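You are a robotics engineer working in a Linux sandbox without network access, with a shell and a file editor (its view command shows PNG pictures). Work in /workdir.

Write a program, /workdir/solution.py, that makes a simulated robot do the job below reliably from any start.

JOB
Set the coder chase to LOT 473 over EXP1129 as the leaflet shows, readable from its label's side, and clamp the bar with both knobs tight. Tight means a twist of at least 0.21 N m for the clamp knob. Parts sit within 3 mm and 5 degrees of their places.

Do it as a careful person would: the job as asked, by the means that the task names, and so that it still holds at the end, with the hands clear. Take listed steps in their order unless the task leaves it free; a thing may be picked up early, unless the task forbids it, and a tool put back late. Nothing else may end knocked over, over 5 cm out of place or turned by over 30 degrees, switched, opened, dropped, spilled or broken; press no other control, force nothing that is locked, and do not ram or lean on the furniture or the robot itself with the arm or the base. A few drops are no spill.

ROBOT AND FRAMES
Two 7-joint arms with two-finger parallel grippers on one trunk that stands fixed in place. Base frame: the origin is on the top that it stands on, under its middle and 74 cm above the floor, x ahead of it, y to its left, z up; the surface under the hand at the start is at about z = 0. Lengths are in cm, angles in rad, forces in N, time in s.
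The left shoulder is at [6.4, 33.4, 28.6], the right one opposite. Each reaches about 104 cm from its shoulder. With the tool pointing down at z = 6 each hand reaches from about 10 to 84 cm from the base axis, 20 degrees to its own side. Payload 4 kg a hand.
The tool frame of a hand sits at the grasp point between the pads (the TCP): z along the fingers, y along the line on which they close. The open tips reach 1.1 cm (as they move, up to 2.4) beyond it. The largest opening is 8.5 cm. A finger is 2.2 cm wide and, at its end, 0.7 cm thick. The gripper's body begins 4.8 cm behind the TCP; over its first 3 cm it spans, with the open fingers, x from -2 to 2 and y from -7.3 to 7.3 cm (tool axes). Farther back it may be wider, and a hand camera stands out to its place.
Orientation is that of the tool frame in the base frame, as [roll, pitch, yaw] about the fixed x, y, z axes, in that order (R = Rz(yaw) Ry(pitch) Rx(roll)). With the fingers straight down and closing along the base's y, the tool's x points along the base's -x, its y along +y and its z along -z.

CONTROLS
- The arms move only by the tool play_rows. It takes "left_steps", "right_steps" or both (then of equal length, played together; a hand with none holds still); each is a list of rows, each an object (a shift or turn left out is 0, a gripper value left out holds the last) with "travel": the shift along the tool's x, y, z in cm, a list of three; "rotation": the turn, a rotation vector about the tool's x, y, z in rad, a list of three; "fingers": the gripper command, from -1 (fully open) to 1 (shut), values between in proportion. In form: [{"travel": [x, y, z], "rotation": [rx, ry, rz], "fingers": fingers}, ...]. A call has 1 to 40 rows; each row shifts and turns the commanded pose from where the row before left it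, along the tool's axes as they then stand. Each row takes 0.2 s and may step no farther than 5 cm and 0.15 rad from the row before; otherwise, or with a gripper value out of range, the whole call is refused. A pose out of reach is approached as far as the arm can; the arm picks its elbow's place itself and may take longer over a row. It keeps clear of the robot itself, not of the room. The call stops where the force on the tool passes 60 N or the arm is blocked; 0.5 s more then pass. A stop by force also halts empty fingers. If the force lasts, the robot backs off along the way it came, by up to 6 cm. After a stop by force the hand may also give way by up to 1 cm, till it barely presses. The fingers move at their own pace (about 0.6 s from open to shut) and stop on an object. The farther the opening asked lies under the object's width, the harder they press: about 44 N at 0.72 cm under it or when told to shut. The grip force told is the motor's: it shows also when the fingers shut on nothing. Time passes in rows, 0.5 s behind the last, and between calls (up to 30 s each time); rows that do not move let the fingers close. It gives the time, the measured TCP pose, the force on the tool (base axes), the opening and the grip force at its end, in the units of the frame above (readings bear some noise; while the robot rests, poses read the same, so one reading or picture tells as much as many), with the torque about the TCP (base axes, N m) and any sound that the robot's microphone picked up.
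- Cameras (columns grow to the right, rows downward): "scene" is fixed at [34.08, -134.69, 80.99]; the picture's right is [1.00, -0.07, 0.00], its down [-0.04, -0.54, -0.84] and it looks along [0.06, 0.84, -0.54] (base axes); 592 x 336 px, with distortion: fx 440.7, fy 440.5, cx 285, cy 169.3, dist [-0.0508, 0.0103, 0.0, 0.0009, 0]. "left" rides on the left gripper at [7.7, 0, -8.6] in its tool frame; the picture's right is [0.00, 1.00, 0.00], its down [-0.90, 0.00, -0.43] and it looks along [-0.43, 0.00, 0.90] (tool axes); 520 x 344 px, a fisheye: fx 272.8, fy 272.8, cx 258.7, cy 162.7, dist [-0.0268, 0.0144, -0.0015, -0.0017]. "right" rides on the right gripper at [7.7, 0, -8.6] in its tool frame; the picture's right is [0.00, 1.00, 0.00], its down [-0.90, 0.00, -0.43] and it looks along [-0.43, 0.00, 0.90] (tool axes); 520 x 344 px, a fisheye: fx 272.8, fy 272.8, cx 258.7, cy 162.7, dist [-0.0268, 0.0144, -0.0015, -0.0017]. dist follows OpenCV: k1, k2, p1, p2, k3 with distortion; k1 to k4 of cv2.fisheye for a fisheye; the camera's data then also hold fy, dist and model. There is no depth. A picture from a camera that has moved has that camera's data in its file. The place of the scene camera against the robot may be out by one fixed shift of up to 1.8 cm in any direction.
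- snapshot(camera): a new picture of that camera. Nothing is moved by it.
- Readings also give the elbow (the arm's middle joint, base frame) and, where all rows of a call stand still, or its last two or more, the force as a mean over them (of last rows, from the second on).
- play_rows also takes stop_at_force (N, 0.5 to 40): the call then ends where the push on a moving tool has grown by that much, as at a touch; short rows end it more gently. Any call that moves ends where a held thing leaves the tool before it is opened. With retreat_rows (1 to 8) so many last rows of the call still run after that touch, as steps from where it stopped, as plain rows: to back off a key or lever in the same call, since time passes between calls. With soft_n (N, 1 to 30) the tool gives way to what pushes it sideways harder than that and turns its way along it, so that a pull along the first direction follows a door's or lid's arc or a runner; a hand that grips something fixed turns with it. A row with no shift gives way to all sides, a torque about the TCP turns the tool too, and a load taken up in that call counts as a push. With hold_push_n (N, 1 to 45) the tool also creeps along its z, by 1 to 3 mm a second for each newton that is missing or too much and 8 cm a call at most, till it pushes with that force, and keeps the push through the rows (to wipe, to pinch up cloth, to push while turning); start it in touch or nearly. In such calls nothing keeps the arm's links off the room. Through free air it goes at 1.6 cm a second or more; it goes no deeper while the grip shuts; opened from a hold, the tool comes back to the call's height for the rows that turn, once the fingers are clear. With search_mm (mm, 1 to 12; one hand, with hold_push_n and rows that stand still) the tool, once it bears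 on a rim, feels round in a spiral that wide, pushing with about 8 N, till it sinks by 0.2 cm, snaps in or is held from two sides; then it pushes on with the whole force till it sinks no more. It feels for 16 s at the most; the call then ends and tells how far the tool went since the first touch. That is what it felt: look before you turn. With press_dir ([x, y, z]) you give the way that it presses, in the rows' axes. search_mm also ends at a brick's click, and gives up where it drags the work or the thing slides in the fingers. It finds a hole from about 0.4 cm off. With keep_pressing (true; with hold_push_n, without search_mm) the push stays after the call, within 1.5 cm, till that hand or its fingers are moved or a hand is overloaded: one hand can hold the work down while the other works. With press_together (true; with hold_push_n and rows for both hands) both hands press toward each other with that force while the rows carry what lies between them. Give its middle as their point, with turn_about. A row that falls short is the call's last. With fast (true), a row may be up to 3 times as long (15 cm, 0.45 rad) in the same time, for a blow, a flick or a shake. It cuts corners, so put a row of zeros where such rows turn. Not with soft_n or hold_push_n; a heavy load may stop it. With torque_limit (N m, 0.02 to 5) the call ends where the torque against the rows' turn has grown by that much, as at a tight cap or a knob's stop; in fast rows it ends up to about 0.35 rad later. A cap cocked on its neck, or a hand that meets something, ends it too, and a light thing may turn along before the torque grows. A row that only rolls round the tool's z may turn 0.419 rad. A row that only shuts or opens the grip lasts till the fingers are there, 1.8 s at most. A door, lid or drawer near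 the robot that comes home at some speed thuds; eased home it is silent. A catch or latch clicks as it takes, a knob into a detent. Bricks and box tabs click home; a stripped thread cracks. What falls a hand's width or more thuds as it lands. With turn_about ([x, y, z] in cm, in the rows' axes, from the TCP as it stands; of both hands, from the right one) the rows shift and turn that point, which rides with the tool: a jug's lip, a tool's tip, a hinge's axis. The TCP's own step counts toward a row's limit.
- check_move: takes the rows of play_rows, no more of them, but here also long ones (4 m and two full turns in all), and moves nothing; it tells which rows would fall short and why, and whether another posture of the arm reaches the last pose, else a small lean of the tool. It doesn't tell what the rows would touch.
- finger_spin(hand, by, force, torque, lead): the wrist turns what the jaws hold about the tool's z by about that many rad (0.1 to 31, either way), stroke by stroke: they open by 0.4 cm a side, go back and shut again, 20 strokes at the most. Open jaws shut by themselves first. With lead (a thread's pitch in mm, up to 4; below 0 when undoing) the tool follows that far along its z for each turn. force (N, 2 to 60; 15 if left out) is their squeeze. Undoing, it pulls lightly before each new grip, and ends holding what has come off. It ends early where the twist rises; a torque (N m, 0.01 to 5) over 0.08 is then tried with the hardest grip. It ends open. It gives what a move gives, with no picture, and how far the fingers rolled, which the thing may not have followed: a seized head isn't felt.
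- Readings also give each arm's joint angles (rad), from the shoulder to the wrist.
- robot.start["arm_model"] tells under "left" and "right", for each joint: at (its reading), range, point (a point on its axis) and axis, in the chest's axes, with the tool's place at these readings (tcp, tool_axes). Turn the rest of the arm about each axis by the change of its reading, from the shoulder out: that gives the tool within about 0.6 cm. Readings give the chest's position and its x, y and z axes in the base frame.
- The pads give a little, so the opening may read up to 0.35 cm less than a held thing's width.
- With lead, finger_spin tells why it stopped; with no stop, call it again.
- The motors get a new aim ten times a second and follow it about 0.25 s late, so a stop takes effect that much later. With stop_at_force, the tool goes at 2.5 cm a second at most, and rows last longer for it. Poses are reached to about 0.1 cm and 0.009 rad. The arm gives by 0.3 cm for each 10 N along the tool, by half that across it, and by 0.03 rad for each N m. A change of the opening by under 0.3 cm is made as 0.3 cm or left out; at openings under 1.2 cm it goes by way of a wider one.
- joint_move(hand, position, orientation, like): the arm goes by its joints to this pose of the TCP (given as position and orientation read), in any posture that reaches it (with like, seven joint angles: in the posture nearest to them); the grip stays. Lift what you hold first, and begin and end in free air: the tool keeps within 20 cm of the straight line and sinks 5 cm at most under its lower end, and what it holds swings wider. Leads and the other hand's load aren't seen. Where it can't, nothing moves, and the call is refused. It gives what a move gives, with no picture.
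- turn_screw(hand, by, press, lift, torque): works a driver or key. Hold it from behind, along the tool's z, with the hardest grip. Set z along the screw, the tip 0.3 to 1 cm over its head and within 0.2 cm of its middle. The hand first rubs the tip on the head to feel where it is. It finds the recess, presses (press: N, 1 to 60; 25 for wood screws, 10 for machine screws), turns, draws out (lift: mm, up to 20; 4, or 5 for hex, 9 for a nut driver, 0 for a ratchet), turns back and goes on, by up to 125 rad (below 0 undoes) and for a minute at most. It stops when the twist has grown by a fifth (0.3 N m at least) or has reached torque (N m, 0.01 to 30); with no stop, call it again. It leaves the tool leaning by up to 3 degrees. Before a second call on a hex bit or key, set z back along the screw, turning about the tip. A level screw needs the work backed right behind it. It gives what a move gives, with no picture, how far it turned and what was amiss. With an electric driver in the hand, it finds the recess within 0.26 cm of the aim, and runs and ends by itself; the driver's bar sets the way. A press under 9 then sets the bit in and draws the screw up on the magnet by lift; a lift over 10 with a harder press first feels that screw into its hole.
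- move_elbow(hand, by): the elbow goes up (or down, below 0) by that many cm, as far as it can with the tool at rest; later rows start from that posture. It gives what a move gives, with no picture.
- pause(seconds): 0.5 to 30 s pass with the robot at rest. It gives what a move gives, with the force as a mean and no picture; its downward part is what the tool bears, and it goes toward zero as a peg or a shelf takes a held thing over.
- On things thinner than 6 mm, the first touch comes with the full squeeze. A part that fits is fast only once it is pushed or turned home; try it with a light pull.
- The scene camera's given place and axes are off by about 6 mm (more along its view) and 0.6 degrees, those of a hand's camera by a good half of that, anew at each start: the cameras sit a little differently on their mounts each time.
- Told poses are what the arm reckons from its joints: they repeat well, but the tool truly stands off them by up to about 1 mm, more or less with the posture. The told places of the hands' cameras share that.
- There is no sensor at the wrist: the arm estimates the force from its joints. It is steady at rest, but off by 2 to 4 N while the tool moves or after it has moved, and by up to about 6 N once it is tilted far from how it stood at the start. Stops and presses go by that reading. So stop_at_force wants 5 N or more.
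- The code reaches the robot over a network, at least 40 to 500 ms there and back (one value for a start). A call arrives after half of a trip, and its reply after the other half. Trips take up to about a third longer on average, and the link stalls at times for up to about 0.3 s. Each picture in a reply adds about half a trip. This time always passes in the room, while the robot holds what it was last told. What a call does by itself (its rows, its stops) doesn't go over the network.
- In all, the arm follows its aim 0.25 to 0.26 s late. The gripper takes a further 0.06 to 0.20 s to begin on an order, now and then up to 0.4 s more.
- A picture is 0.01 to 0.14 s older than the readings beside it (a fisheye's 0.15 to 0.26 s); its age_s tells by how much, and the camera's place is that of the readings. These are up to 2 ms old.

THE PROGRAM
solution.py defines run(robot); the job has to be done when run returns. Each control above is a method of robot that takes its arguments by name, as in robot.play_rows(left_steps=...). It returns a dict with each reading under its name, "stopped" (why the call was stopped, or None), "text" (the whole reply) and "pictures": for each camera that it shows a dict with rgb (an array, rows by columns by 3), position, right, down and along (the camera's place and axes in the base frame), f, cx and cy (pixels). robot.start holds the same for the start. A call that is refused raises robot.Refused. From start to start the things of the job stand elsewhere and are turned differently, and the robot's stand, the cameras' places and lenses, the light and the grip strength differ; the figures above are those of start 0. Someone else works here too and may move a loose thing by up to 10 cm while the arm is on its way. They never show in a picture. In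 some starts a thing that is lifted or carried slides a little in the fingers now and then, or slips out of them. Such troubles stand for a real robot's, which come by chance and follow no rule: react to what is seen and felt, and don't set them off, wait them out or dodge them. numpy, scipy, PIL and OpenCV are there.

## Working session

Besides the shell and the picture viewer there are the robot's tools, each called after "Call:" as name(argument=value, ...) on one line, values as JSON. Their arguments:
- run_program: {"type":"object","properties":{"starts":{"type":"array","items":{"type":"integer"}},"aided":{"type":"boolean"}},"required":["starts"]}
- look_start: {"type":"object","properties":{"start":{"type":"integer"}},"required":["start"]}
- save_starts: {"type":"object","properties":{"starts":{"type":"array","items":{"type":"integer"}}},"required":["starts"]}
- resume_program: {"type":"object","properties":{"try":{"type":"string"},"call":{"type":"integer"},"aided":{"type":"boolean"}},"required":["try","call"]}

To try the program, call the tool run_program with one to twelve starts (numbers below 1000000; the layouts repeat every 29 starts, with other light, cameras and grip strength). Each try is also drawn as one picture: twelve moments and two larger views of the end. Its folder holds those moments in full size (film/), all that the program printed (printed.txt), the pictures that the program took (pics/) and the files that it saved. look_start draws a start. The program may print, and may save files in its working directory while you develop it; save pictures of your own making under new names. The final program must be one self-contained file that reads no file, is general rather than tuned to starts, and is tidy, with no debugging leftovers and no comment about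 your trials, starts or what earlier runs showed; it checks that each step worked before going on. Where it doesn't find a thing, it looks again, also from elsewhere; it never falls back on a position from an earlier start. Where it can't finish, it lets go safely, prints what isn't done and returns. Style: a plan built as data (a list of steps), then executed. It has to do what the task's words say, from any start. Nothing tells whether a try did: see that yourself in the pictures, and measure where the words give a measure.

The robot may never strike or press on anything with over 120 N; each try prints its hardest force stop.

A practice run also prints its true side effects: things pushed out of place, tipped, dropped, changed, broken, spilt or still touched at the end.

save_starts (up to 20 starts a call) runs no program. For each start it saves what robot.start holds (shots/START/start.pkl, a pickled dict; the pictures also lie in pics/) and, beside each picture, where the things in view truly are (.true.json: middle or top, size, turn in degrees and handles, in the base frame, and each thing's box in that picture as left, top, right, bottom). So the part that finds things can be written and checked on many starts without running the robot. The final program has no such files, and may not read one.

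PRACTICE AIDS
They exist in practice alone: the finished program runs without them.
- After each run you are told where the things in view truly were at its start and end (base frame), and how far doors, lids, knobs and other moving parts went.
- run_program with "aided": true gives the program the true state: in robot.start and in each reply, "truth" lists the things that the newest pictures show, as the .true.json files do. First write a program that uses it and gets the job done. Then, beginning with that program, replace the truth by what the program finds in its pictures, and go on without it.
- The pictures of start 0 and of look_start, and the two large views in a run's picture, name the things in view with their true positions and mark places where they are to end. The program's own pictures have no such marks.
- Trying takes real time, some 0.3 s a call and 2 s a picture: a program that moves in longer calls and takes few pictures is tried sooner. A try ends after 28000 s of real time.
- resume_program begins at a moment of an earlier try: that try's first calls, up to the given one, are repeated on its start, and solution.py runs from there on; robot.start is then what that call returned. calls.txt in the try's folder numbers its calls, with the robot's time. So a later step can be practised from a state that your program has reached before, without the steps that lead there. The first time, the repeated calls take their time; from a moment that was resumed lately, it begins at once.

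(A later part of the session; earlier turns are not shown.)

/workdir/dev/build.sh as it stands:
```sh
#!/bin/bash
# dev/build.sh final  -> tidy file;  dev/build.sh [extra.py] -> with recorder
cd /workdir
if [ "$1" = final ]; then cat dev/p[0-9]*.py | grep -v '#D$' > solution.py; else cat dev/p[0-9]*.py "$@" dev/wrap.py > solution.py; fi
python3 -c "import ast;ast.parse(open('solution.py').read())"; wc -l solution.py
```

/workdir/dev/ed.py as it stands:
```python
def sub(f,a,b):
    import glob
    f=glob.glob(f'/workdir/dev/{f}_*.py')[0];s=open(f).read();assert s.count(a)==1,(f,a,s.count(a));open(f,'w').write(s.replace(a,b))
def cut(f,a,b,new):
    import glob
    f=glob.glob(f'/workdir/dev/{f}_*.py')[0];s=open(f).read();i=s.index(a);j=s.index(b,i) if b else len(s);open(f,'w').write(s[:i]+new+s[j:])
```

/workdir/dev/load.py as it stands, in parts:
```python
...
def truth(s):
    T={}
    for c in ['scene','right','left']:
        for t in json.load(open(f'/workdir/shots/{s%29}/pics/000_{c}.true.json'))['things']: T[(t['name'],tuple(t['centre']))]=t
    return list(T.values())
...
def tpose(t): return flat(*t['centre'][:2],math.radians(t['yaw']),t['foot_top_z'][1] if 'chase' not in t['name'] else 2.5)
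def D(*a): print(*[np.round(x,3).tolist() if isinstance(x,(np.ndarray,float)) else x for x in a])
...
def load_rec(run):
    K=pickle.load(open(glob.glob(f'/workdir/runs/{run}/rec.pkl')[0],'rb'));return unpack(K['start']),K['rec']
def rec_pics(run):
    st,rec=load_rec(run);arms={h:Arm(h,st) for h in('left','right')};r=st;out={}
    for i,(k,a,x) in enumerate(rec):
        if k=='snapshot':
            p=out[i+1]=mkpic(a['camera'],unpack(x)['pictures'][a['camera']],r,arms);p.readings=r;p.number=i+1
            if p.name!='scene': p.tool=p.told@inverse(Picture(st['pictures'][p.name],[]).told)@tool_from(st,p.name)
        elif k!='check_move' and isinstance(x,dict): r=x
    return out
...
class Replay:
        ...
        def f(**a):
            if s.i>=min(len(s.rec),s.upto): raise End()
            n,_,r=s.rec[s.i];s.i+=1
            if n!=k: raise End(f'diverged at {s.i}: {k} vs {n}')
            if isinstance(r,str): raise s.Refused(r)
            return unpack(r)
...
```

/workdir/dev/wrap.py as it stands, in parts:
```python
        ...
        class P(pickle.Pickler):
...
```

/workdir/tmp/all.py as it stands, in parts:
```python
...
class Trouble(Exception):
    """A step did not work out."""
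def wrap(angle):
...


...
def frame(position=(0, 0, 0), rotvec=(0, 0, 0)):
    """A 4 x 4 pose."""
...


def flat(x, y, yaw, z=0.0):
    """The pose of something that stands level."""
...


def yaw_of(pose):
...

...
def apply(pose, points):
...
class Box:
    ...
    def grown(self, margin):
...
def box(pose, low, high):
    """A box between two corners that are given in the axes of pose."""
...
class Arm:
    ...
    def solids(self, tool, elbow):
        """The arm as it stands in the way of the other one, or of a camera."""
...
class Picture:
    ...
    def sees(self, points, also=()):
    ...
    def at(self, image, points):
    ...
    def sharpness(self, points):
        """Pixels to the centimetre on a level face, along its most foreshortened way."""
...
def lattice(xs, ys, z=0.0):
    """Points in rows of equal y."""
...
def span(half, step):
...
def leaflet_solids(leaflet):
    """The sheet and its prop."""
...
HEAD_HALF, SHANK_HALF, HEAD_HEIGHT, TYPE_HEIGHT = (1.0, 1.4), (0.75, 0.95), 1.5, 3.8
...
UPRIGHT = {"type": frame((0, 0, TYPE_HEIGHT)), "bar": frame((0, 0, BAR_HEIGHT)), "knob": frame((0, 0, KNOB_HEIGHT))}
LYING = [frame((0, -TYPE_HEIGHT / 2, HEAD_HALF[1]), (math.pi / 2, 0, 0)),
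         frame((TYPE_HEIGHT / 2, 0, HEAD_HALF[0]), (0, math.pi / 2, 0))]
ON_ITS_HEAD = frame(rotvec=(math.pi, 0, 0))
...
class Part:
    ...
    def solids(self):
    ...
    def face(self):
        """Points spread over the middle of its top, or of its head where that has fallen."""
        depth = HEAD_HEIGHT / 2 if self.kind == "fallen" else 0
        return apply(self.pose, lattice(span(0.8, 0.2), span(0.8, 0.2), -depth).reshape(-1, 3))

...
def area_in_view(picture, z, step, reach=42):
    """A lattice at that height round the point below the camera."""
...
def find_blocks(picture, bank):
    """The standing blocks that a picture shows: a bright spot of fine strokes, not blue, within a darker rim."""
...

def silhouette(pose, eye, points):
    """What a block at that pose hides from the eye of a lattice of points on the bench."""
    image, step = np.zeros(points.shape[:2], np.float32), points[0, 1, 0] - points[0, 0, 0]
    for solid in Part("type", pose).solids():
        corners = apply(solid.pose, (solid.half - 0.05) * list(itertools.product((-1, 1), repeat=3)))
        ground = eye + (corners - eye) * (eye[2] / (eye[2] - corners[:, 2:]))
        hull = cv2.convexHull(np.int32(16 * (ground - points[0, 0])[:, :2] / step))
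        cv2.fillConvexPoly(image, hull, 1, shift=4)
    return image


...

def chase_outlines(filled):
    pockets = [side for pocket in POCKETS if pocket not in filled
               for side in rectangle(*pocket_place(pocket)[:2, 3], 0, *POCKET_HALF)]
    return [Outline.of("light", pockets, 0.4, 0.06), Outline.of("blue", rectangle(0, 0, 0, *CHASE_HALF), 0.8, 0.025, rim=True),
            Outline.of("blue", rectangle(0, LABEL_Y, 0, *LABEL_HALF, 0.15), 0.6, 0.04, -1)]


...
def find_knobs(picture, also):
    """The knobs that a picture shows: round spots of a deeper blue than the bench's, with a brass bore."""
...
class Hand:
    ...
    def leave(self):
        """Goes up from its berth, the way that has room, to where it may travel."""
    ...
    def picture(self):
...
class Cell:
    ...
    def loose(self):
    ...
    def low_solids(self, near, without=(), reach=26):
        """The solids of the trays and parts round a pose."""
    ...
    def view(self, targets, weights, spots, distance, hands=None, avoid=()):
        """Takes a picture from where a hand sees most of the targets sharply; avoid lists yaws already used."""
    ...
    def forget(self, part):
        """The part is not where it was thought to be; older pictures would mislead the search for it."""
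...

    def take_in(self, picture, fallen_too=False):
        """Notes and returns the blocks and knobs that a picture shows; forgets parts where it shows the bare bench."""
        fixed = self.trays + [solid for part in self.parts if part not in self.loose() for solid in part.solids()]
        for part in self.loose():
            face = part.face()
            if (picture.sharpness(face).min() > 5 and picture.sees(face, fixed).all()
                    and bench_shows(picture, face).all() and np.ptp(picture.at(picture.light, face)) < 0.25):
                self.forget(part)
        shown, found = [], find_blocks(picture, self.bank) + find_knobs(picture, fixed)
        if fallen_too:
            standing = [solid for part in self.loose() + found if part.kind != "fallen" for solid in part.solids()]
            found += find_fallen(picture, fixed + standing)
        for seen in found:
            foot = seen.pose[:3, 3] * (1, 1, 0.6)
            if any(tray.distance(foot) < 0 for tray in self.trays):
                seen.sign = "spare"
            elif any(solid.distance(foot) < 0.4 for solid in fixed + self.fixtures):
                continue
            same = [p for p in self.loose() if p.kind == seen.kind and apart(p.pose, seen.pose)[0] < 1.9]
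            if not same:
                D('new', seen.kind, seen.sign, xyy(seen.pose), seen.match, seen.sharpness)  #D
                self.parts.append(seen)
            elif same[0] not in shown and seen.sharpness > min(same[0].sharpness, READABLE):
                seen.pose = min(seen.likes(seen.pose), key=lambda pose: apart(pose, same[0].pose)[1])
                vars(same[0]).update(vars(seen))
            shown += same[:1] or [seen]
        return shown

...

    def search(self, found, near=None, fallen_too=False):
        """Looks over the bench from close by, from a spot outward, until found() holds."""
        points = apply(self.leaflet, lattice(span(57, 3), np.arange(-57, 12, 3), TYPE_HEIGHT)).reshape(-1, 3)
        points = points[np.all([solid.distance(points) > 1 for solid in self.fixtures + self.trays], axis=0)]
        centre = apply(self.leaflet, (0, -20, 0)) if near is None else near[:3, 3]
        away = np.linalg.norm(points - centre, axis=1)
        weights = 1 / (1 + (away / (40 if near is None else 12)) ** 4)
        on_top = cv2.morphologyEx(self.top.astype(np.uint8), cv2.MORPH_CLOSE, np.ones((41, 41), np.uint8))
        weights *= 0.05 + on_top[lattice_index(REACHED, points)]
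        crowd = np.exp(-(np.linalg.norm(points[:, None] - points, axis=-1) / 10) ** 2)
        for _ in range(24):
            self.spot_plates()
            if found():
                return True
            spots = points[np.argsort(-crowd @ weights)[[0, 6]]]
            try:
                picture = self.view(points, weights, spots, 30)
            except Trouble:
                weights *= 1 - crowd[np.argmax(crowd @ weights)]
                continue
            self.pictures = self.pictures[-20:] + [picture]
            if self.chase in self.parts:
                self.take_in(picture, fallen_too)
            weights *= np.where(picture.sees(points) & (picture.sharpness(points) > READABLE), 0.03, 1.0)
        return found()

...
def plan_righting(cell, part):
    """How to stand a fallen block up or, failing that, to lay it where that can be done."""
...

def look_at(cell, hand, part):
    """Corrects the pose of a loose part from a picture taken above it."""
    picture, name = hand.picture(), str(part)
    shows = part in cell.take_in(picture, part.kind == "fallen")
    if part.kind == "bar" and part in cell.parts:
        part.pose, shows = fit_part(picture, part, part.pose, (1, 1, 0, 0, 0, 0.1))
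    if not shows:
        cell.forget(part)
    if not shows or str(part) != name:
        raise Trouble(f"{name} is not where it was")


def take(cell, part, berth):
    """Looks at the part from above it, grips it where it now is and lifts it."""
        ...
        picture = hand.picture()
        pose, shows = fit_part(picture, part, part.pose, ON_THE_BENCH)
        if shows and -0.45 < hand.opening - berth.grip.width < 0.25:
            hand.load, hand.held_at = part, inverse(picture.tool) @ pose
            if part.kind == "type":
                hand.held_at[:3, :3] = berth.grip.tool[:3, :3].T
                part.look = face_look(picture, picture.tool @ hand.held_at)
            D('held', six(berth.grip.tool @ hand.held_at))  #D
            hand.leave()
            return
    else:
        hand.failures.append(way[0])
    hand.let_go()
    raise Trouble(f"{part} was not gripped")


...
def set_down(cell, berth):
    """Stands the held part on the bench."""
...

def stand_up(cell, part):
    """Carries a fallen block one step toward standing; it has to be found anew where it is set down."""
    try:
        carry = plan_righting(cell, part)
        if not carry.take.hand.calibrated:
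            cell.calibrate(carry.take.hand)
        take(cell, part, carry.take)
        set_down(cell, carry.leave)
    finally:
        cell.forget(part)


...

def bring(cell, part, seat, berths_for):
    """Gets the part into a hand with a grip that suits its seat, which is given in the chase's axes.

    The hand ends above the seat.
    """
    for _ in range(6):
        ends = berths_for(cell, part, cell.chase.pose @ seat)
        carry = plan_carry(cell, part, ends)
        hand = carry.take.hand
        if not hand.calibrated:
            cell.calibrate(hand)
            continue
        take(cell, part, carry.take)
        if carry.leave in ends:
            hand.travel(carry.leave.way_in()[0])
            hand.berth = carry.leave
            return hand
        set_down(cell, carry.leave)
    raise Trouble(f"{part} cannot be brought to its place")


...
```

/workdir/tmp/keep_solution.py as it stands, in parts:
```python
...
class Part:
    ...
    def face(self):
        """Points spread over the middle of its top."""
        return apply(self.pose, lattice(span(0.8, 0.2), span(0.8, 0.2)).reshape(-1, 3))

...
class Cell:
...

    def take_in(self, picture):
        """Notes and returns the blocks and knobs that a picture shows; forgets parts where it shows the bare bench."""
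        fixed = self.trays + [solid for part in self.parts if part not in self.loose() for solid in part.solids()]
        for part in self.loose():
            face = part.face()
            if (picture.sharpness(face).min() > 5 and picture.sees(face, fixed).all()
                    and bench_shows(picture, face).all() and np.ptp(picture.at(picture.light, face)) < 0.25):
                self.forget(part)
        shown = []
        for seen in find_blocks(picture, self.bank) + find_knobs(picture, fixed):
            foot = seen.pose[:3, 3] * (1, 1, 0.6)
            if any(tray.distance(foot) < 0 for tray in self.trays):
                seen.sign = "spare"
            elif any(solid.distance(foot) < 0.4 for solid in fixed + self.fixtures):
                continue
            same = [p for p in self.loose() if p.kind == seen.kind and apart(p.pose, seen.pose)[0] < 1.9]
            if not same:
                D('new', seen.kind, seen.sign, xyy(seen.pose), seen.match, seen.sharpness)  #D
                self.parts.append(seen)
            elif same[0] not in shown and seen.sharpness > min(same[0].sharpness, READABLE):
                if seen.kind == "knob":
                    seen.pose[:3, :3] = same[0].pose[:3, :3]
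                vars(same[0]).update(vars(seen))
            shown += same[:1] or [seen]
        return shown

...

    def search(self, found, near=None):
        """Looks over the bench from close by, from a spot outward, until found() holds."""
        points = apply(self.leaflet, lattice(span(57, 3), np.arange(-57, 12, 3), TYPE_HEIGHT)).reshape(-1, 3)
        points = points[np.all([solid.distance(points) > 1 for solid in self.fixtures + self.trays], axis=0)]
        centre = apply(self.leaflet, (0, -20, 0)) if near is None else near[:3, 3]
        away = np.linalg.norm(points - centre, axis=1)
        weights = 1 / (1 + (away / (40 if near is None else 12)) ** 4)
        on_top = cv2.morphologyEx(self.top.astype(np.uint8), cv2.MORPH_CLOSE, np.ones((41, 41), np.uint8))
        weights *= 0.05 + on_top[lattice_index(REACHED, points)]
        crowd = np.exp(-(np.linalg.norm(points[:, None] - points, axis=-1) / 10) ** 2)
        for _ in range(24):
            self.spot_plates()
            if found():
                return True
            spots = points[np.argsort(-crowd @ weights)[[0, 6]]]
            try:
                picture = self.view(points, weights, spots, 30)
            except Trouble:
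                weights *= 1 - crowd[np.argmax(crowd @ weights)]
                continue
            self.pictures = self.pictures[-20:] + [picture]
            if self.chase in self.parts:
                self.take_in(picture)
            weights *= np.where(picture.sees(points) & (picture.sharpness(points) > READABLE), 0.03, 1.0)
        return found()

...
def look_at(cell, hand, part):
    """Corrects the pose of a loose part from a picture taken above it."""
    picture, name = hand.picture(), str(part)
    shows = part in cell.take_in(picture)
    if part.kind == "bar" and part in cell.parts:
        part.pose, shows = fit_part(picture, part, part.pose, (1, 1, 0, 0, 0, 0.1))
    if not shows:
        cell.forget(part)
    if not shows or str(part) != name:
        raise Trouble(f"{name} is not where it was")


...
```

View /workdir/tmp/a.png

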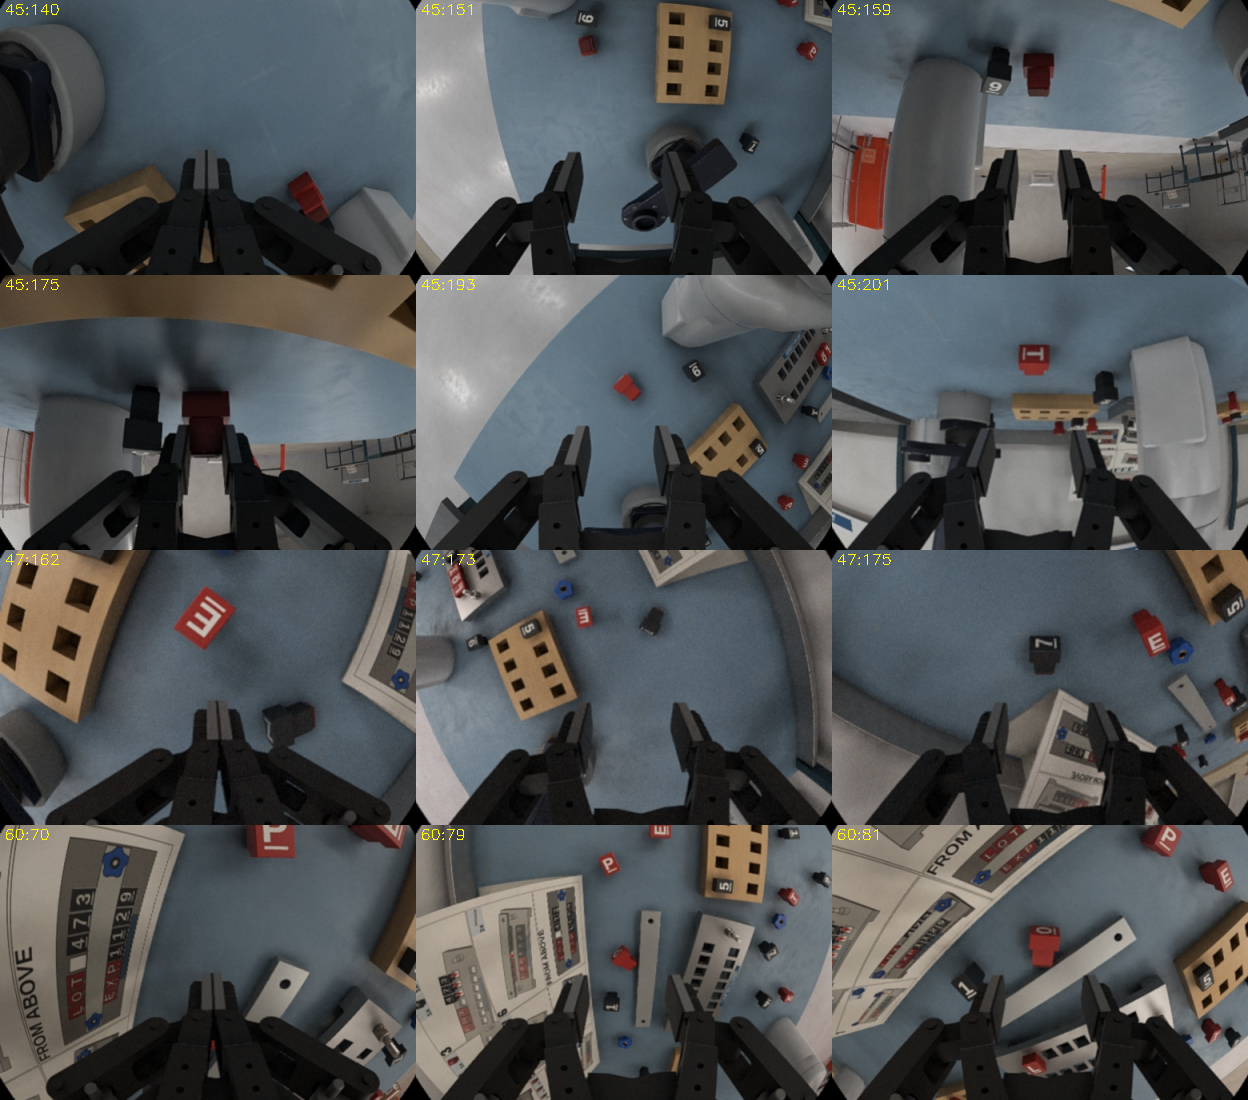

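```bash
cd /workdir; cat > tmp/e.py <<'EOF'
exec(open('/workdir/dev/ed.py').read())
cut('p5','def silhouette(','def chase_outlines(','''def cast(points, eye, z=0.0):
    """Where the lines of sight through the points cross that height."""
    return eye + (points - eye) * (eye[2] - z) / (eye[2] - points[..., 2:])


def silhouette(pose, eye, points):
    """What a block at that pose hides from the eye of a lattice of points on the bench."""
    image, step = np.zeros(points.shape[:2], np.float32), points[0, 1, 0] - points[0, 0, 0]
    for solid in Part("type", pose).solids():
        corners = cast(apply(solid.pose, (solid.half - 0.05) * list(itertools.product((-1, 1), repeat=3))), eye)
        cv2.fillConvexPoly(image, cv2.convexHull(np.int32(16 * (corners - points[0, 0])[:, :2] / step)), 1, shift=4)
    return image


def blot_at(picture, spot, known):
    """A lattice on the bench behind a spot, what the red or black thing there covers of it, and what is seen of it."""
    points = lattice(span(5, 0.0625), span(5, 0.0625)) + cast(spot, picture.eye)
    blue, light = (picture.at(image, points) for image in (picture.blue, picture.light))
    seen = picture.sees(points, [solid.grown(0.25) for solid in known])
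    red = np.percentile(blue[68:93, 68:93], 30)
    values, inside = (blue, red) if red < -0.7 else (np.exp(light) - 0.7, np.exp(light[68:93, 68:93]).min() - 0.65)
    blot = cv2.morphologyEx(np.float32(np.clip(values / min(inside, -0.1), 0, 1) * seen), cv2.MORPH_CLOSE,
                            np.ones((9, 9)))
    labels = cv2.connectedComponents(cv2.morphologyEx(np.uint8(blot > 0.5), cv2.MORPH_OPEN, np.ones((7, 7))))[1]
    middle = np.bincount(labels[68:93, 68:93].ravel(), minlength=2)[1:].argmax() + 1
    return points, np.clip(2 * blot * cv2.dilate(np.uint8(labels == middle), np.ones((9, 9))) - 0.5, 0, 1) * seen, seen


def fit_silhouettes(pictures, spot, known, rests):
    """The block, resting in one of these ways, whose outline best matches what the pictures show at that spot."""
    views = [(picture.eye, *blot_at(picture, spot, known)) for picture in pictures]

    def mismatch(values, rest):
        wrong, whole = 0.0, 1.0
        for eye, points, blot, seen in views:
            cover = silhouette(flat(*values) @ rest, eye, points)
            hidden = 0.15 * (cover * ~seen).sum()
            wrong += np.abs(cover * seen - blot).sum() + hidden
            whole += np.maximum(cover * seen, blot).sum() + hidden
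        return wrong / whole

    fits = []
    for rest in rests:
        starts = sorted(((*spot[:2], yaw) for yaw in span(3, 0.25)), key=lambda values: mismatch(values, rest))
        for start in (starts[0], next(start for start in starts if abs(wrap(start[2] - starts[0][2])) > 1.2),
                      np.add(starts[0], (0, 0, math.pi))):
            simplex = start + np.vstack([np.zeros(3), np.diag((0.4, 0.4, 0.2))])
            fit = minimize(mismatch, start, (rest,), "Nelder-Mead", options={"initial_simplex": simplex, "maxfev": 70})
            fits.append(Part("fallen", flat(*fit.x) @ rest, "", 1 - fit.fun, pictures[0].sharpness(spot)))
    D('  silhouette', spot[:2], np.array([fit.match for fit in fits]))  #D
    return max(fits, key=lambda part: part.match)


def find_fallen(picture, known):
    """What may be fallen blocks: red or black blots of about that shape on the bench, beside the known solids."""
    points = area_in_view(picture, 0, 0.2, min(42, 1.2 * picture.eye[2]))
    dark = (picture.at(picture.blue, points) < -0.1) & (picture.at(picture.light, points) < -0.45)
    dark[dark] = picture.sees(points[dark], [s.grown(0.25) for s in known]) & (picture.sharpness(points[dark]) > 5)
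    count, labels = cv2.connectedComponents(cv2.morphologyEx(np.uint8(dark), cv2.MORPH_OPEN, np.ones((4, 4))))
    blots = [points[labels == label] for label in range(1, count)]
    spots = [cast(blot.mean(axis=0), picture.eye, 1.5) for blot in blots if 4 < len(blot) * 0.2 ** 2 < 24]
    found = [fit_silhouettes([picture], spot, known, (*LYING, ON_ITS_HEAD)) for spot in spots]
    return [part for part in found if part.match > 0.75]


''')
EOF
python3 tmp/e.py; cat > tmp/fal.py <<'EOF'
exec(open('/workdir/dev/load.py').read())
ROOMS=pickle.load(open('/workdir/tmp/rooms.pkl','rb'))
ims=[]
for a in sys.argv[1:]:
    r,ns,xy=a.split(':');P=rec_pics(r);n0=int(r.split('start')[1])%29;spot=np.array([*map(float,xy.split(',')),1.4]);pics=[]
    known=[box(t,(-7.9,-5.7,-.4),(7.9,5.7,2.7)) for t in ROOMS[n0][1]]+[s for t in truth(n0) if 'type' not in t['name'] for s in Part(t['name'].split()[-1],tpose(t)).solids()]
    for n in map(int,ns.split(',')):
        while n not in P: n+=1
        p=P[n];p.blockers+=leaflet_solids(ROOMS[n0][0]);pics.append(p)
    t0=time.time();f=fit_silhouettes(pics,spot,known,(UPRIGHT['type'],*LYING,ON_ITS_HEAD));print(r,round(f.match,2),(f.pose@frame((0,0,-1.9)))[:3,3],f.pose[:3,2],round(time.time()-t0,1))
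    for p in pics:
        pts,blot,seen=blot_at(p,spot,known);cov=silhouette(f.pose,p.eye,pts)
        ims.append(np.vstack([p.at(p.rgb,pts)[...,::-1]*1.5,np.dstack([blot*255,cov*255,~seen*120])]).clip(0,255).astype(np.uint8))
while len(ims)%7: ims.append(ims[0]*0)
cv2.imwrite('/workdir/tmp/a.png',np.vstack([np.hstack(ims[i:i+7]) for i in range(0,len(ims),7)]))
EOF
python3 tmp/fal.py 022_start45:151,159,170:2.6,22.4 022_start45:193,201,211:-4,21.8 022_start47:173,175,181,183,200:26.4,-4.2 022_start60:79,81,86:52.2,-18.9
```

```text
  silhouette [2.6, 22.4] [0.644, 0.639, 0.644, 0.713, 0.723, 0.723, 0.666, 0.735, 0.735, 0.771, 0.77, 0.771]
022_start45 0.77 [ 2.89 22.27  1.9 ] [-0. -0. -1.] 0.6
  silhouette [-4.0, 21.8] [0.486, 0.493, 0.486, 0.649, 0.559, 0.574, 0.751, 0.681, 0.671, 0.558, 0.558, 0.558]
022_start45 0.75 [-4.37 21.84  1.  ] [-0.76  0.65  0.  ] 0.6
  silhouette [26.4, -4.2] [0.533, 0.533, 0.533, 0.584, 0.56, 0.56, 0.656, 0.576, 0.584, 0.568, 0.566, 0.568]
022_start47 0.66 [26.31 -3.83  1.  ] [-0.99  0.12  0.  ] 1.0
  silhouette [52.2, -18.9] [0.656, 0.656, 0.656, 0.69, 0.651, 0.651, 0.806, 0.68, 0.682, 0.695, 0.695, 0.695]
022_start60 0.81 [ 52.16 -19.     1.  ] [1.   0.07 0.  ] 0.6
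```

View /workdir/tmp/a.png

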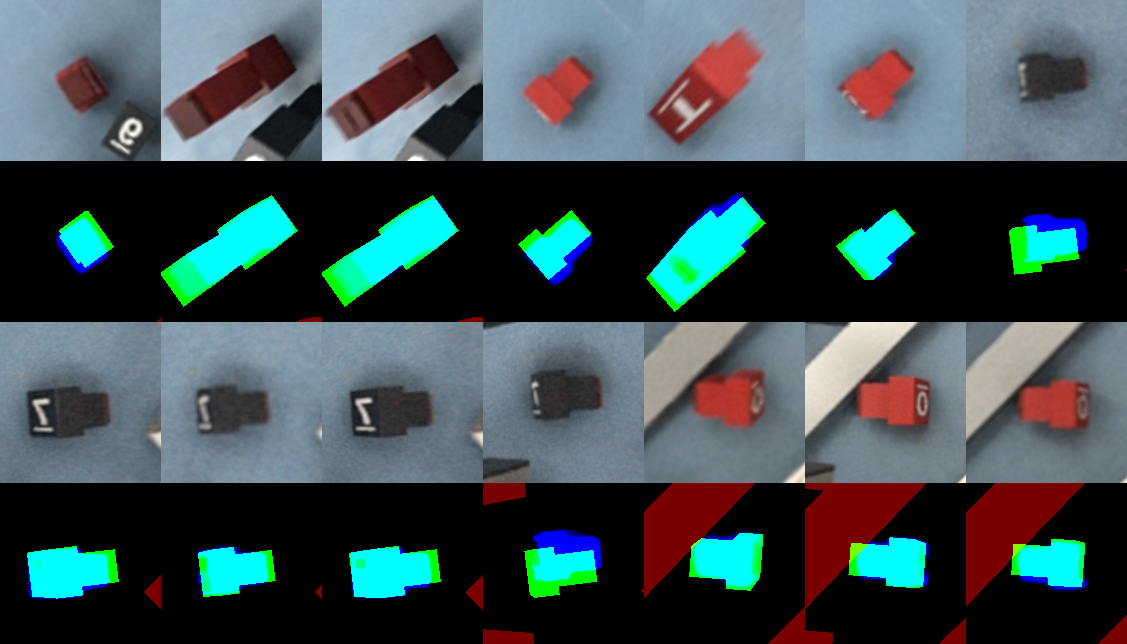

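```bash
cd /workdir; cat > tmp/e.py <<'EOF'
exec(open('/workdir/dev/ed.py').read())
cut('p5','    blue, light = (picture.at(image, points) for image in (picture.blue, picture.light))','    labels = cv2.connectedComponents(cv2.morphologyEx(np.uint8(blot > 0.5)','''    blue, seen = picture.at(picture.blue, points), picture.sees(points, [solid.grown(0.25) for solid in known])
    share = np.clip(blue / np.clip(np.median(blue[72:89, 72:89]), -1.0, -0.15), 0, 1)
    blot = cv2.morphologyEx(np.float32(share * seen), cv2.MORPH_CLOSE, np.ones((11, 11)))
''')
EOF
python3 tmp/e.py; python3 - <<'EOF'
s=open('/workdir/tmp/fal.py').read()
s=s.replace("pics.append(p)\n","""pics.append(p)
        for l in open(f'/workdir/runs/{r}/log.txt'):
            if l.startswith('mount '+p.name): v=eval(l[l.index('['):l.index(']')+1]);p.pose=p.told@frame(v[:3],np.radians(v[3:]))
""")
open('/workdir/tmp/fal.py','w').write(s)
EOF
python3 tmp/fal.py 022_start45:151,159,170:2.6,22.4 022_start45:193,201,211:-4,21.8 022_start47:173,175,181,183,200:26.4,-4.2 022_start60:79,81,86:52.2,-18.9
```

```text
  silhouette [2.6, 22.4] [0.722, 0.721, 0.722, 0.709, 0.71, 0.71, 0.652, 0.728, 0.728, 0.877, 0.879, 0.877]
022_start45 0.88 [ 2.5  22.29  1.9 ] [-0. -0. -1.] 0.6
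  silhouette [-4.0, 21.8] [0.535, 0.534, 0.535, 0.686, 0.627, 0.622, 0.86, 0.759, 0.753, 0.605, 0.603, 0.605]
022_start45 0.86 [-3.96 21.82  1.  ] [-0.73  0.69  0.  ] 0.6
  silhouette [26.4, -4.2] [0.672, 0.671, 0.672, 0.752, 0.655, 0.663, 0.853, 0.705, 0.705, 0.695, 0.695, 0.695]
022_start47 0.85 [26.54 -4.22  1.  ] [-1.    0.08  0.  ] 1.0
  silhouette [52.2, -18.9] [0.694, 0.667, 0.694, 0.704, 0.676, 0.677, 0.851, 0.715, 0.711, 0.686, 0.687, 0.686]
022_start60 0.85 [ 51.97 -18.71   1.  ] [1.   0.02 0.  ] 0.6
```

View /workdir/tmp/a.png

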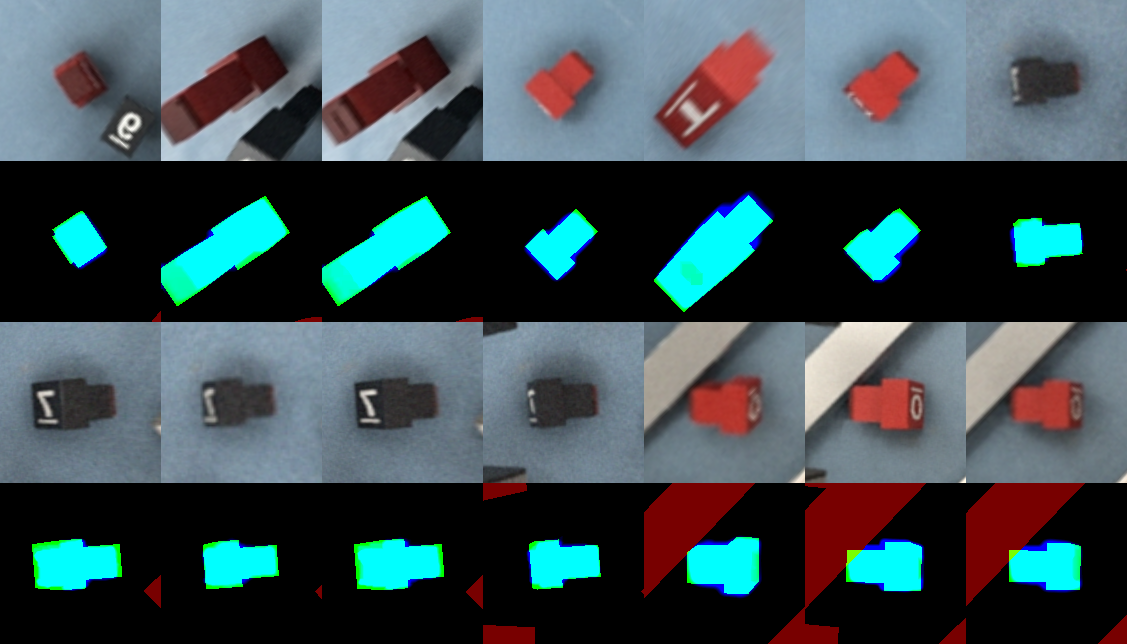

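```bash
cd /workdir; cat > tmp/e.py <<'EOF'
exec(open('/workdir/dev/ed.py').read())
sub('p5','''    """What may be fallen blocks: red or black blots of about that shape on the bench, beside the known solids."""''','''    """Where blocks may have fallen: red or black blots of about that shape on the bench, beside the known solids."""''')
sub('p5','''    found = [fit_silhouettes([picture], spot, known, (*LYING, ON_ITS_HEAD)) for spot in spots]
    return [part for part in found if part.match > 0.75]''','''    return [spot for spot in spots if fit_silhouettes([picture], spot, known, (*LYING, ON_ITS_HEAD)).match > 0.7]''')
sub('p5','fits.append(Part("fallen", flat(*fit.x) @ rest, "", 1 - fit.fun, pictures[0].sharpness(spot)))','fits.append(Part("fallen", flat(*fit.x) @ rest, match=1 - fit.fun))')
sub('p5','''        """Points spread over the middle of its top, or of its head where that has fallen."""
        depth = HEAD_HEIGHT / 2 if self.kind == "fallen" else 0
        return apply(self.pose, lattice(span(0.8, 0.2), span(0.8, 0.2), -depth).reshape(-1, 3))''','''        """Points spread over the middle of its top."""
        return apply(self.pose, lattice(span(0.8, 0.2), span(0.8, 0.2)).reshape(-1, 3))''')
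sub('p7','def take_in(self, picture, fallen_too=False):','def take_in(self, picture):')
cut('p7','        shown, found = [], find_blocks','            foot = seen.pose','''        shown = []
        for seen in find_blocks(picture, self.bank) + find_knobs(picture, fixed):
''')
sub('p7','def search(self, found, near=None, fallen_too=False):','def search(self, found, near=None):')
sub('p7','self.take_in(picture, fallen_too)','self.take_in(picture)')
sub('p7','until found() holds."""','until found() gives something; returns that."""')
sub('p7','''            if found():
                return True
''','''            result = found()
            if result:
                return result
''')
sub('p9','shows = part in cell.take_in(picture, part.kind == "fallen")','shows = part in cell.take_in(picture)')
sub('p9','''    look_at(cell, hand, part)
    D('take\'''','''    if part.kind != "fallen":
        look_at(cell, hand, part)
    D('take\'''')
sub('p9','''            hand.leave()
            return
    else:''','''            hand.leave()
            return
        if not shows:
            cell.forget(part)
    else:''')
cut('p9','def stand_up(','def bring(','''def examine(cell, spot):
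    """The block that has fallen at that spot, as pictures from three sides show it; None if there is none."""
    hands, pictures = [hand for hand in cell.hands if hand.calibrated], []
    for _ in range(3):
        used = [yaw_of(picture.tool) for picture in pictures]
        pictures.append(cell.view(spot[None], np.ones(1), [spot], 22, hands, used))
        cell.take_in(pictures[-1])
    part = fit_silhouettes(pictures, spot, cell.low_solids(frame(spot)), (UPRIGHT["type"], *LYING, ON_ITS_HEAD))
    D('examined', part.match, part.pose[:3, 3], part.pose[:3, 2])  #D
    return part if part.match > 0.72 and part.pose[2, 2] < 0.5 else None


def wanted(cell, kind, sign=""):
    """A loose part of that kind.  If none is known it is looked for, and fallen blocks are stood up to be read."""
    def known():
        return [part for part in cell.loose() if (part.kind, part.sign) == (kind, sign)]

    def suspects():
        return [spot for picture in cell.pictures[-1:] if kind == "type"
                for spot in find_fallen(picture, cell.low_solids(picture.pose, reach=90))
                if all(np.linalg.norm(spot - other) > 2.5 for other in cleared)]

    cleared = []
    for _ in range(8):
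        found = cell.search(lambda: known() or suspects(), cell.last_seen.get(sign or kind))
        if known():
            return max(known(), key=lambda part: part.match)
        if not found:
            break
        fallen, cell.pictures = examine(cell, found[0]), []
        if fallen is None:
            cleared.append(found[0])
        else:
            carry = plan_righting(cell, fallen)
            take(cell, fallen, carry.take)
            set_down(cell, carry.leave)
            cell.last_seen[sign] = fallen.pose
    raise Trouble(f"{Part(kind, None, sign)} is not in sight")


''')
EOF
python3 tmp/e.py; dev/build.sh
```

```text
2120 solution.py
```

Call:
run_program(starts=[45,47,60,61])

```text
start 45: the program ran to its end; ended at 1366 s after 834 calls; force stops 0; side effects: none; picture: runs/023_start45/film.png
truly, at the start (base frame, cm): coder chase middle [30.0, 27.9, 3.4], turned -135.0 degrees; letter l type block middle [22.6, 37.7, 1.9], turned 136.0 degrees; letter o type block middle [24.7, 50.3, 1.9], turned 61.0 degrees; letter t type block middle [1.2, 12.6, 1.9], turned -162.0 degrees; four type block middle [59.9, 33.1, 1.9], turned -61.0 degrees; seven type block middle [11.3, -8.2, 1.9], turned 119.0 degrees; three type block middle [55.9, 59.4, 1.9], turned -8.0 degrees; letter e type block middle [33.1, 7.5, 1.9], turned 165.0 degrees; letter x type block middle [30.2, 43.8, 1.9], turned -69.0 degrees; letter p type block middle [31.7, -2.7, 1.9], turned -80.0 degrees; one type block middle [43.5, 62.1, 1.9], turned 128.0 degrees; one type block middle [33.2, 18.1, 1.9], turned -103.0 degrees; two type block middle [46.2, 30.8, 1.9], turned 43.0 degrees; nine type block middle [5.6, 24.6, 1.9], turned -148.0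 degrees; clamp bar middle [47.5, 23.7, 0.5], turned -141.0 degrees; clamp knob middle [63.4, 39.8, 1.0], turned 136.0 degrees
truly, at the end (base frame, cm): coder chase middle [30.1, 27.9, 3.4], turned -135.0 degrees; letter l type block middle [36.6, 30.9, 2.3], turned -135.0 degrees; letter o type block middle [35.1, 29.2, 2.3], turned -135.0 degrees; letter t type block middle [33.5, 27.7, 2.3], turned -136.0 degrees; four type block middle [30.3, 24.5, 2.3], turned -135.0 degrees; seven type block middle [28.7, 22.9, 2.3], turned -135.0 degrees; three type block middle [27.1, 21.3, 2.3], turned -135.0 degrees; letter e type block middle [33.0, 34.6, 2.3], turned -135.0 degrees; letter x type block middle [31.4, 33.0, 2.3], turned -135.0 degrees; letter p type block middle [29.8, 31.4, 2.3], turned -136.0 degrees; one type block middle [26.7, 28.2, 2.3], turned -135.0 degrees; one type block middle [28.2, 29.7, 2.3], turned -135.0 degrees; two type block middle [25.1, 26.6, 2.3], turned -135.0 degrees; nine type block middle [23.5, 25.0, 2.3], turned -135.0 degrees; clamp bar middle [30.1, 28.0, 4.7], turned -135.0 degrees; clamp knob middle [22.9, 20.7, 6.1], turned 61.0 degrees
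The chase is set and clamped.

start 47: the program ran to its end; ended at 1494 s after 819 calls; force stops 0; side effects: none; picture: runs/023_start47/film.png
truly, at the start (base frame, cm): coder chase middle [26.9, 33.0, 3.4], turned 51.0 degrees; letter l type block middle [-3.5, 22.6, 1.9], turned 162.0 degrees; letter o type block middle [38.6, 64.6, 1.9], turned -80.0 degrees; letter t type block middle [2.3, 14.9, 1.9], turned 101.0 degrees; four type block middle [57.3, 55.3, 1.9], turned 144.0 degrees; seven type block middle [21.4, -0.5, 1.9], turned -110.0 degrees; three type block middle [44.9, 19.8, 1.9], turned -61.0 degrees; letter e type block middle [22.8, 5.1, 1.9], turned 123.0 degrees; letter x type block middle [53.1, 23.6, 1.9], turned -146.0 degrees; letter p type block middle [32.9, 22.2, 1.9], turned -39.0 degrees; one type block middle [20.5, 51.0, 1.9], turned -25.0 degrees; one type block middle [35.1, 27.1, 1.9], turned -145.0 degrees; two type block middle [65.9, 40.0, 1.9], turned -28.0 degrees; nine type block middle [12.9, 22.0, 1.9], turned 41.0 degrees; clamp bar middle [38.8, 20.9, 0.5], turned -132.0 degrees; clamp knob middle [51.5, 32.8, 1.0], turned -50.0 degrees
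truly, at the end (base frame, cm): coder chase middle [26.9, 33.0, 3.4], turned 51.0 degrees; letter l type block middle [20.6, 29.4, 2.3], turned 50.0 degrees; letter o type block middle [22.0, 31.1, 2.3], turned 51.0 degrees; letter t type block middle [23.5, 32.9, 2.3], turned 51.0 degrees; four type block middle [26.3, 36.4, 2.3], turned 51.0 degrees; seven type block middle [27.7, 38.2, 2.3], turned 51.0 degrees; three type block middle [29.1, 39.9, 2.3], turned 51.0 degrees; letter e type block middle [24.6, 26.1, 2.3], turned 50.0 degrees; letter x type block middle [26.0, 27.9, 2.3], turned 51.0 degrees; letter p type block middle [27.4, 29.6, 2.3], turned 51.0 degrees; one type block middle [28.9, 31.4, 2.3], turned 51.0 degrees; one type block middle [30.3, 33.1, 2.3], turned 51.0 degrees; two type block middle [31.7, 34.9, 2.3], turned 51.0 degrees; nine type block middle [33.2, 36.7, 2.3], turned 51.0 degrees; clamp bar middle [26.9, 33.0, 4.7], turned 51.0 degrees; clamp knob middle [20.4, 25.1, 6.1], turned -54.0 degrees
set 1 in line 2: joint_move was refused: it found no way there; nothing moved
The chase is set and clamped.

start 60: the program ran to its end; ended at 1310 s after 744 calls; force stops 0; side effects: none; picture: runs/023_start60/film.png
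truly, at the start (base frame, cm): coder chase middle [38.7, -26.4, 3.4], turned -54.0 degrees; letter l type block middle [66.8, -39.7, 1.9], turned 143.0 degrees; letter o type block middle [57.2, -21.6, 1.9], turned -26.0 degrees; letter t type block middle [40.9, -48.6, 1.9], turned -77.0 degrees; four type block middle [24.8, -33.5, 1.9], turned 18.0 degrees; seven type block middle [35.2, -39.3, 1.9], turned 176.0 degrees; three type block middle [5.7, -19.2, 1.9], turned 28.0 degrees; letter e type block middle [63.3, -36.4, 1.9], turned -44.0 degrees; letter x type block middle [20.4, -38.6, 1.9], turned -51.0 degrees; letter p type block middle [64.6, -28.1, 1.9], turned -110.0 degrees; one type block middle [48.3, -11.7, 1.9], turned -50.0 degrees; one type block middle [49.8, -55.5, 1.9], turned 151.0 degrees; two type block middle [26.2, 0.1, 1.9], turned -161.0 degrees; nine type block middle [37.6, -58.9, 1.9], turned -66.0 degrees; clamp bar middle [46.9, -19.0, 0.5], turned -46.0 degrees; clamp knob middle [38.2, -4.9, 1.0], turned -69.0 degrees
truly, at the end (base frame, cm): coder chase middle [38.7, -26.4, 3.4], turned -54.0 degrees; letter l type block middle [36.8, -19.4, 2.3], turned -54.0 degrees; letter o type block middle [38.1, -21.2, 2.3], turned -54.0 degrees; letter t type block middle [39.4, -23.0, 2.3], turned -54.0 degrees; four type block middle [42.1, -26.7, 2.3], turned -54.0 degrees; seven type block middle [43.4, -28.5, 2.3], turned -54.0 degrees; three type block middle [44.7, -30.3, 2.3], turned -55.0 degrees; letter e type block middle [32.6, -22.4, 2.3], turned -54.0 degrees; letter x type block middle [33.9, -24.3, 2.3], turned -54.0 degrees; letter p type block middle [35.2, -26.1, 2.3], turned -54.0 degrees; one type block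 middle [37.9, -29.7, 2.3], turned -55.0 degrees; one type block middle [36.5, -27.9, 2.3], turned -54.0 degrees; two type block middle [39.2, -31.5, 2.3], turned -54.0 degrees; nine type block middle [40.5, -33.3, 2.3], turned -55.0 degrees; clamp bar middle [38.6, -26.3, 4.7], turned -54.0 degrees; clamp knob middle [32.7, -18.1, 6.1], turned -120.0 degrees
The chase is set and clamped.

start 61: the program ran to its end; ended at 1204 s after 746 calls; force stops 0; side effects: none; picture: runs/023_start61/film.png
truly, at the start (base frame, cm): coder chase middle [35.7, -26.5, 3.4], turned -45.0 degrees; letter l type block middle [66.5, -45.2, 1.9], turned -151.0 degrees; letter o type block middle [33.5, -2.2, 1.9], turned -105.0 degrees; letter t type block middle [24.8, -42.5, 1.9], turned 47.0 degrees; four type block middle [18.7, -25.3, 1.9], turned -152.0 degrees; seven type block middle [34.4, -52.9, 1.9], turned -31.0 degrees; three type block middle [27.0, -2.6, 1.9], turned 11.0 degrees; letter e type block middle [70.7, -39.1, 1.9], turned 98.0 degrees; letter x type block middle [24.2, 1.7, 1.9], turned 87.0 degrees; letter p type block middle [55.4, -56.2, 1.9], turned -119.0 degrees; one type block middle [35.8, 7.4, 1.9], turned 164.0 degrees; one type block middle [33.8, -45.5, 1.9], turned -143.0 degrees; two type block middle [15.2, 4.7, 1.9], turned 54.0 degrees; nine type block middle [59.2, -37.3, 1.9], turned -115.0 degrees; clamp bar middle [50.3, -23.7, 0.5], turned 121.0 degrees; clamp knob middle [40.2, -11.2, 1.0], turned 94.0 degrees
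truly, at the end (base frame, cm): coder chase middle [35.7, -26.4, 3.4], turned -45.0 degrees; letter l type block middle [32.8, -19.9, 2.3], turned -45.0 degrees; letter o type block middle [34.3, -21.4, 2.3], turned -45.0 degrees; letter t type block middle [36.0, -23.0, 2.3], turned -45.0 degrees; four type block middle [39.1, -26.2, 2.3], turned -44.0 degrees; seven type block middle [40.7, -27.8, 2.3], turned -45.0 degrees; three type block middle [42.4, -29.4, 2.3], turned -45.0 degrees; letter e type block middle [29.1, -23.5, 2.3], turned -45.0 degrees; letter x type block middle [30.6, -25.1, 2.3], turned -45.0 degrees; letter p type block middle [32.3, -26.7, 2.3], turned -45.0 degrees; one type block middle [35.5, -29.9, 2.3], turned -45.0 degrees; one type block middle [33.9, -28.3, 2.3], turned -45.0 degrees; two type block middle [37.0, -31.5, 2.3], turned -45.0 degrees; nine type block middle [38.7, -33.1, 2.3], turned -45.0 degrees; clamp bar middle [35.8, -26.4, 4.7], turned 135.0 degrees; clamp knob middle [28.5, -19.2, 6.1], turned 46.0 degrees
set T in line 1: joint_move was refused: it found no way there; nothing moved
The chase is set and clamped.
```

```bash
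cd /workdir; grep -c . runs/023*/log.txt; grep -H "forget\|TROUBLE\|REFUSED\|^posture\|SOUND\|searched\|real" runs/023*/log.txt | cut -c1-220 | head -50; python3 - <<'EOF'
exec(open('/workdir/dev/load.py').read())
for run in('023_start47','023_start61'):
    st,rec=load_rec(run)
    for i,(k,a,x) in enumerate(rec):
        if isinstance(x,str):
            j=max(j for j in range(i) if isinstance(rec[j][2],dict) and a['hand']+'_joint angles' in rec[j][2])
            r=rec[j][2];print(run,i+1,a['hand'],np.array(r[a['hand']+'_joint angles']),'->',np.array(a['like']),np.array(r[a['hand']+'_position']),np.array(a['position']), st['arm_model'][a['hand']]['range'])
EOF
```

```text
runs/023_start45/log.txt:570
runs/023_start47/log.txt:563
runs/023_start60/log.txt:486
runs/023_start61/log.txt:494
runs/023_start45/log.txt:searched [-0.012, 0.253, -0.115, 1.082, 0.532, -0.941] [('stopped', 'stopped in row 2 (right hand): it sank and bears again, or is held from two sides; the commanded pose is now the measured one'
runs/023_start45/log.txt:searched [0.029, 0.224, -0.077, 1.117, 0.722, 0.039] [('stopped', 'stopped in row 2 (right hand): it sank and bears again, or is held from two sides; the commanded pose is now the measured one'),
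runs/023_start45/log.txt:searched [-0.005, 0.252, -0.085, -0.595, 0.668, -0.422] [('stopped', 'stopped in row 2 (right hand): it sank and bears again, or is held from two sides; the commanded pose is now the measured one
runs/023_start45/log.txt:real 1754 cpu 88
runs/023_start47/log.txt:posture left [-1.02, -0.029, 0.0, 2.127, -0.0, 1.044, -0.943] [-0.817, -0.038, 0.202, 2.135, 0.009, 1.044, -0.951]
runs/023_start47/log.txt:searched [-0.282, -0.013, 0.059, 0.433, 0.196, -0.194] [('stopped', 'stopped in row 2 (right hand): it sank and bears again, or is held from two sides; the commanded pose is now the measured one'
runs/023_start47/log.txt:searched [-0.309, 0.066, -0.005, 0.387, 0.78, -0.436] [('stopped', 'stopped in row 2 (right hand): it sank and bears again, or is held from two sides; the commanded pose is now the measured one')
runs/023_start47/log.txt:searched [-0.301, -0.028, 0.005, -0.238, 0.686, 0.041] [('stopped', 'stopped in row 2 (right hand): it sank and bears again, or is held from two sides; the commanded pose is now the measured one'
runs/023_start47/log.txt:searched [-0.069, 0.102, -0.017, -0.391, 0.355, -0.448] [('stopped', None), ('time', 506.4), ('the right tool went since the first touch', [-0.04, 0.05, 0.0])]
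runs/023_start47/log.txt:searched [-0.37, -0.083, 0.029, -0.865, 0.219, -0.709] [('stopped', 'stopped in row 2 (right hand): it sank and bears again, or is held from two sides; the commanded pose is now the measured one'
runs/023_start47/log.txt:# 275 joint_move REFUSED it found no way there; nothing moved
runs/023_start47/log.txt:TROUBLE joint_move was refused: it found no way there; nothing moved
runs/023_start47/log.txt:searched [-0.336, 0.038, -0.002, 0.053, 1.078, -0.197] [('stopped', 'stopped in row 2 (right hand): it sank and bears again, or is held from two sides; the commanded pose is now the measured one'
runs/023_start47/log.txt:searched [-0.198, -0.088, 0.056, -0.303, 0.991, 0.046] [('stopped', 'stopped in row 2 (right hand): it sank and bears again, or is held from two sides; the commanded pose is now the measured one'
runs/023_start47/log.txt:real 1911 cpu 82
runs/023_start60/log.txt:searched [0.131, 0.011, -0.072, 0.014, -2.36, 0.242] [('stopped', 'stopped in row 2 (right hand): it sank and bears again, or is held from two sides; the commanded pose is now the measured one'),
runs/023_start60/log.txt:searched [0.175, 0.058, -0.038, -0.296, -0.217, 0.033] [('stopped', 'stopped in row 2 (right hand): it sank and bears again, or is held from two sides; the commanded pose is now the measured one'
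runs/023_start60/log.txt:real 1701 cpu 71
runs/023_start61/log.txt:# 88 joint_move REFUSED it found no way there; nothing moved
runs/023_start61/log.txt:TROUBLE joint_move was refused: it found no way there; nothing moved
runs/023_start61/log.txt:searched [0.151, -0.168, -0.297, -0.258, -0.44, 0.198] [('stopped', 'stopped in row 2 (right hand): it sank and bears again, or is held from two sides; the commanded pose is now the measured one'
runs/023_start61/log.txt:real 1597 cpu 70
023_start47 275 left [-0.49  0.27 -0.01  2.3   0.36  0.8  -2.5 ] -> [-0.24  0.32  0.    2.19 -0.24  0.9   2.69] [22.26 50.08 13.26] [30.53 33.19 13.68] [[-3.05433, 3.05433], [-2.19911, 2.19911], [-3.05433, 3.05433], [0.03491, 2.53073], [-3.05433, 3.05433], [-2.04204, 2.04204], [-3.05433, 3.05433]]
023_start61 88 right [-0.01  0.25  0.04  2.34  0.33  0.79 -2.54] -> [ 0.04  0.44 -0.    1.99 -0.29  0.95  2.51] [ 26.19 -41.16  13.21] [ 37.73 -24.71  13.51] [[-3.05433, 3.05433], [-2.19911, 2.19911], [-3.05433, 3.05433], [0.03491, 2.53073], [-3.05433, 3.05433], [-2.04204, 2.04204], [-3.05433, 3.05433]]
```

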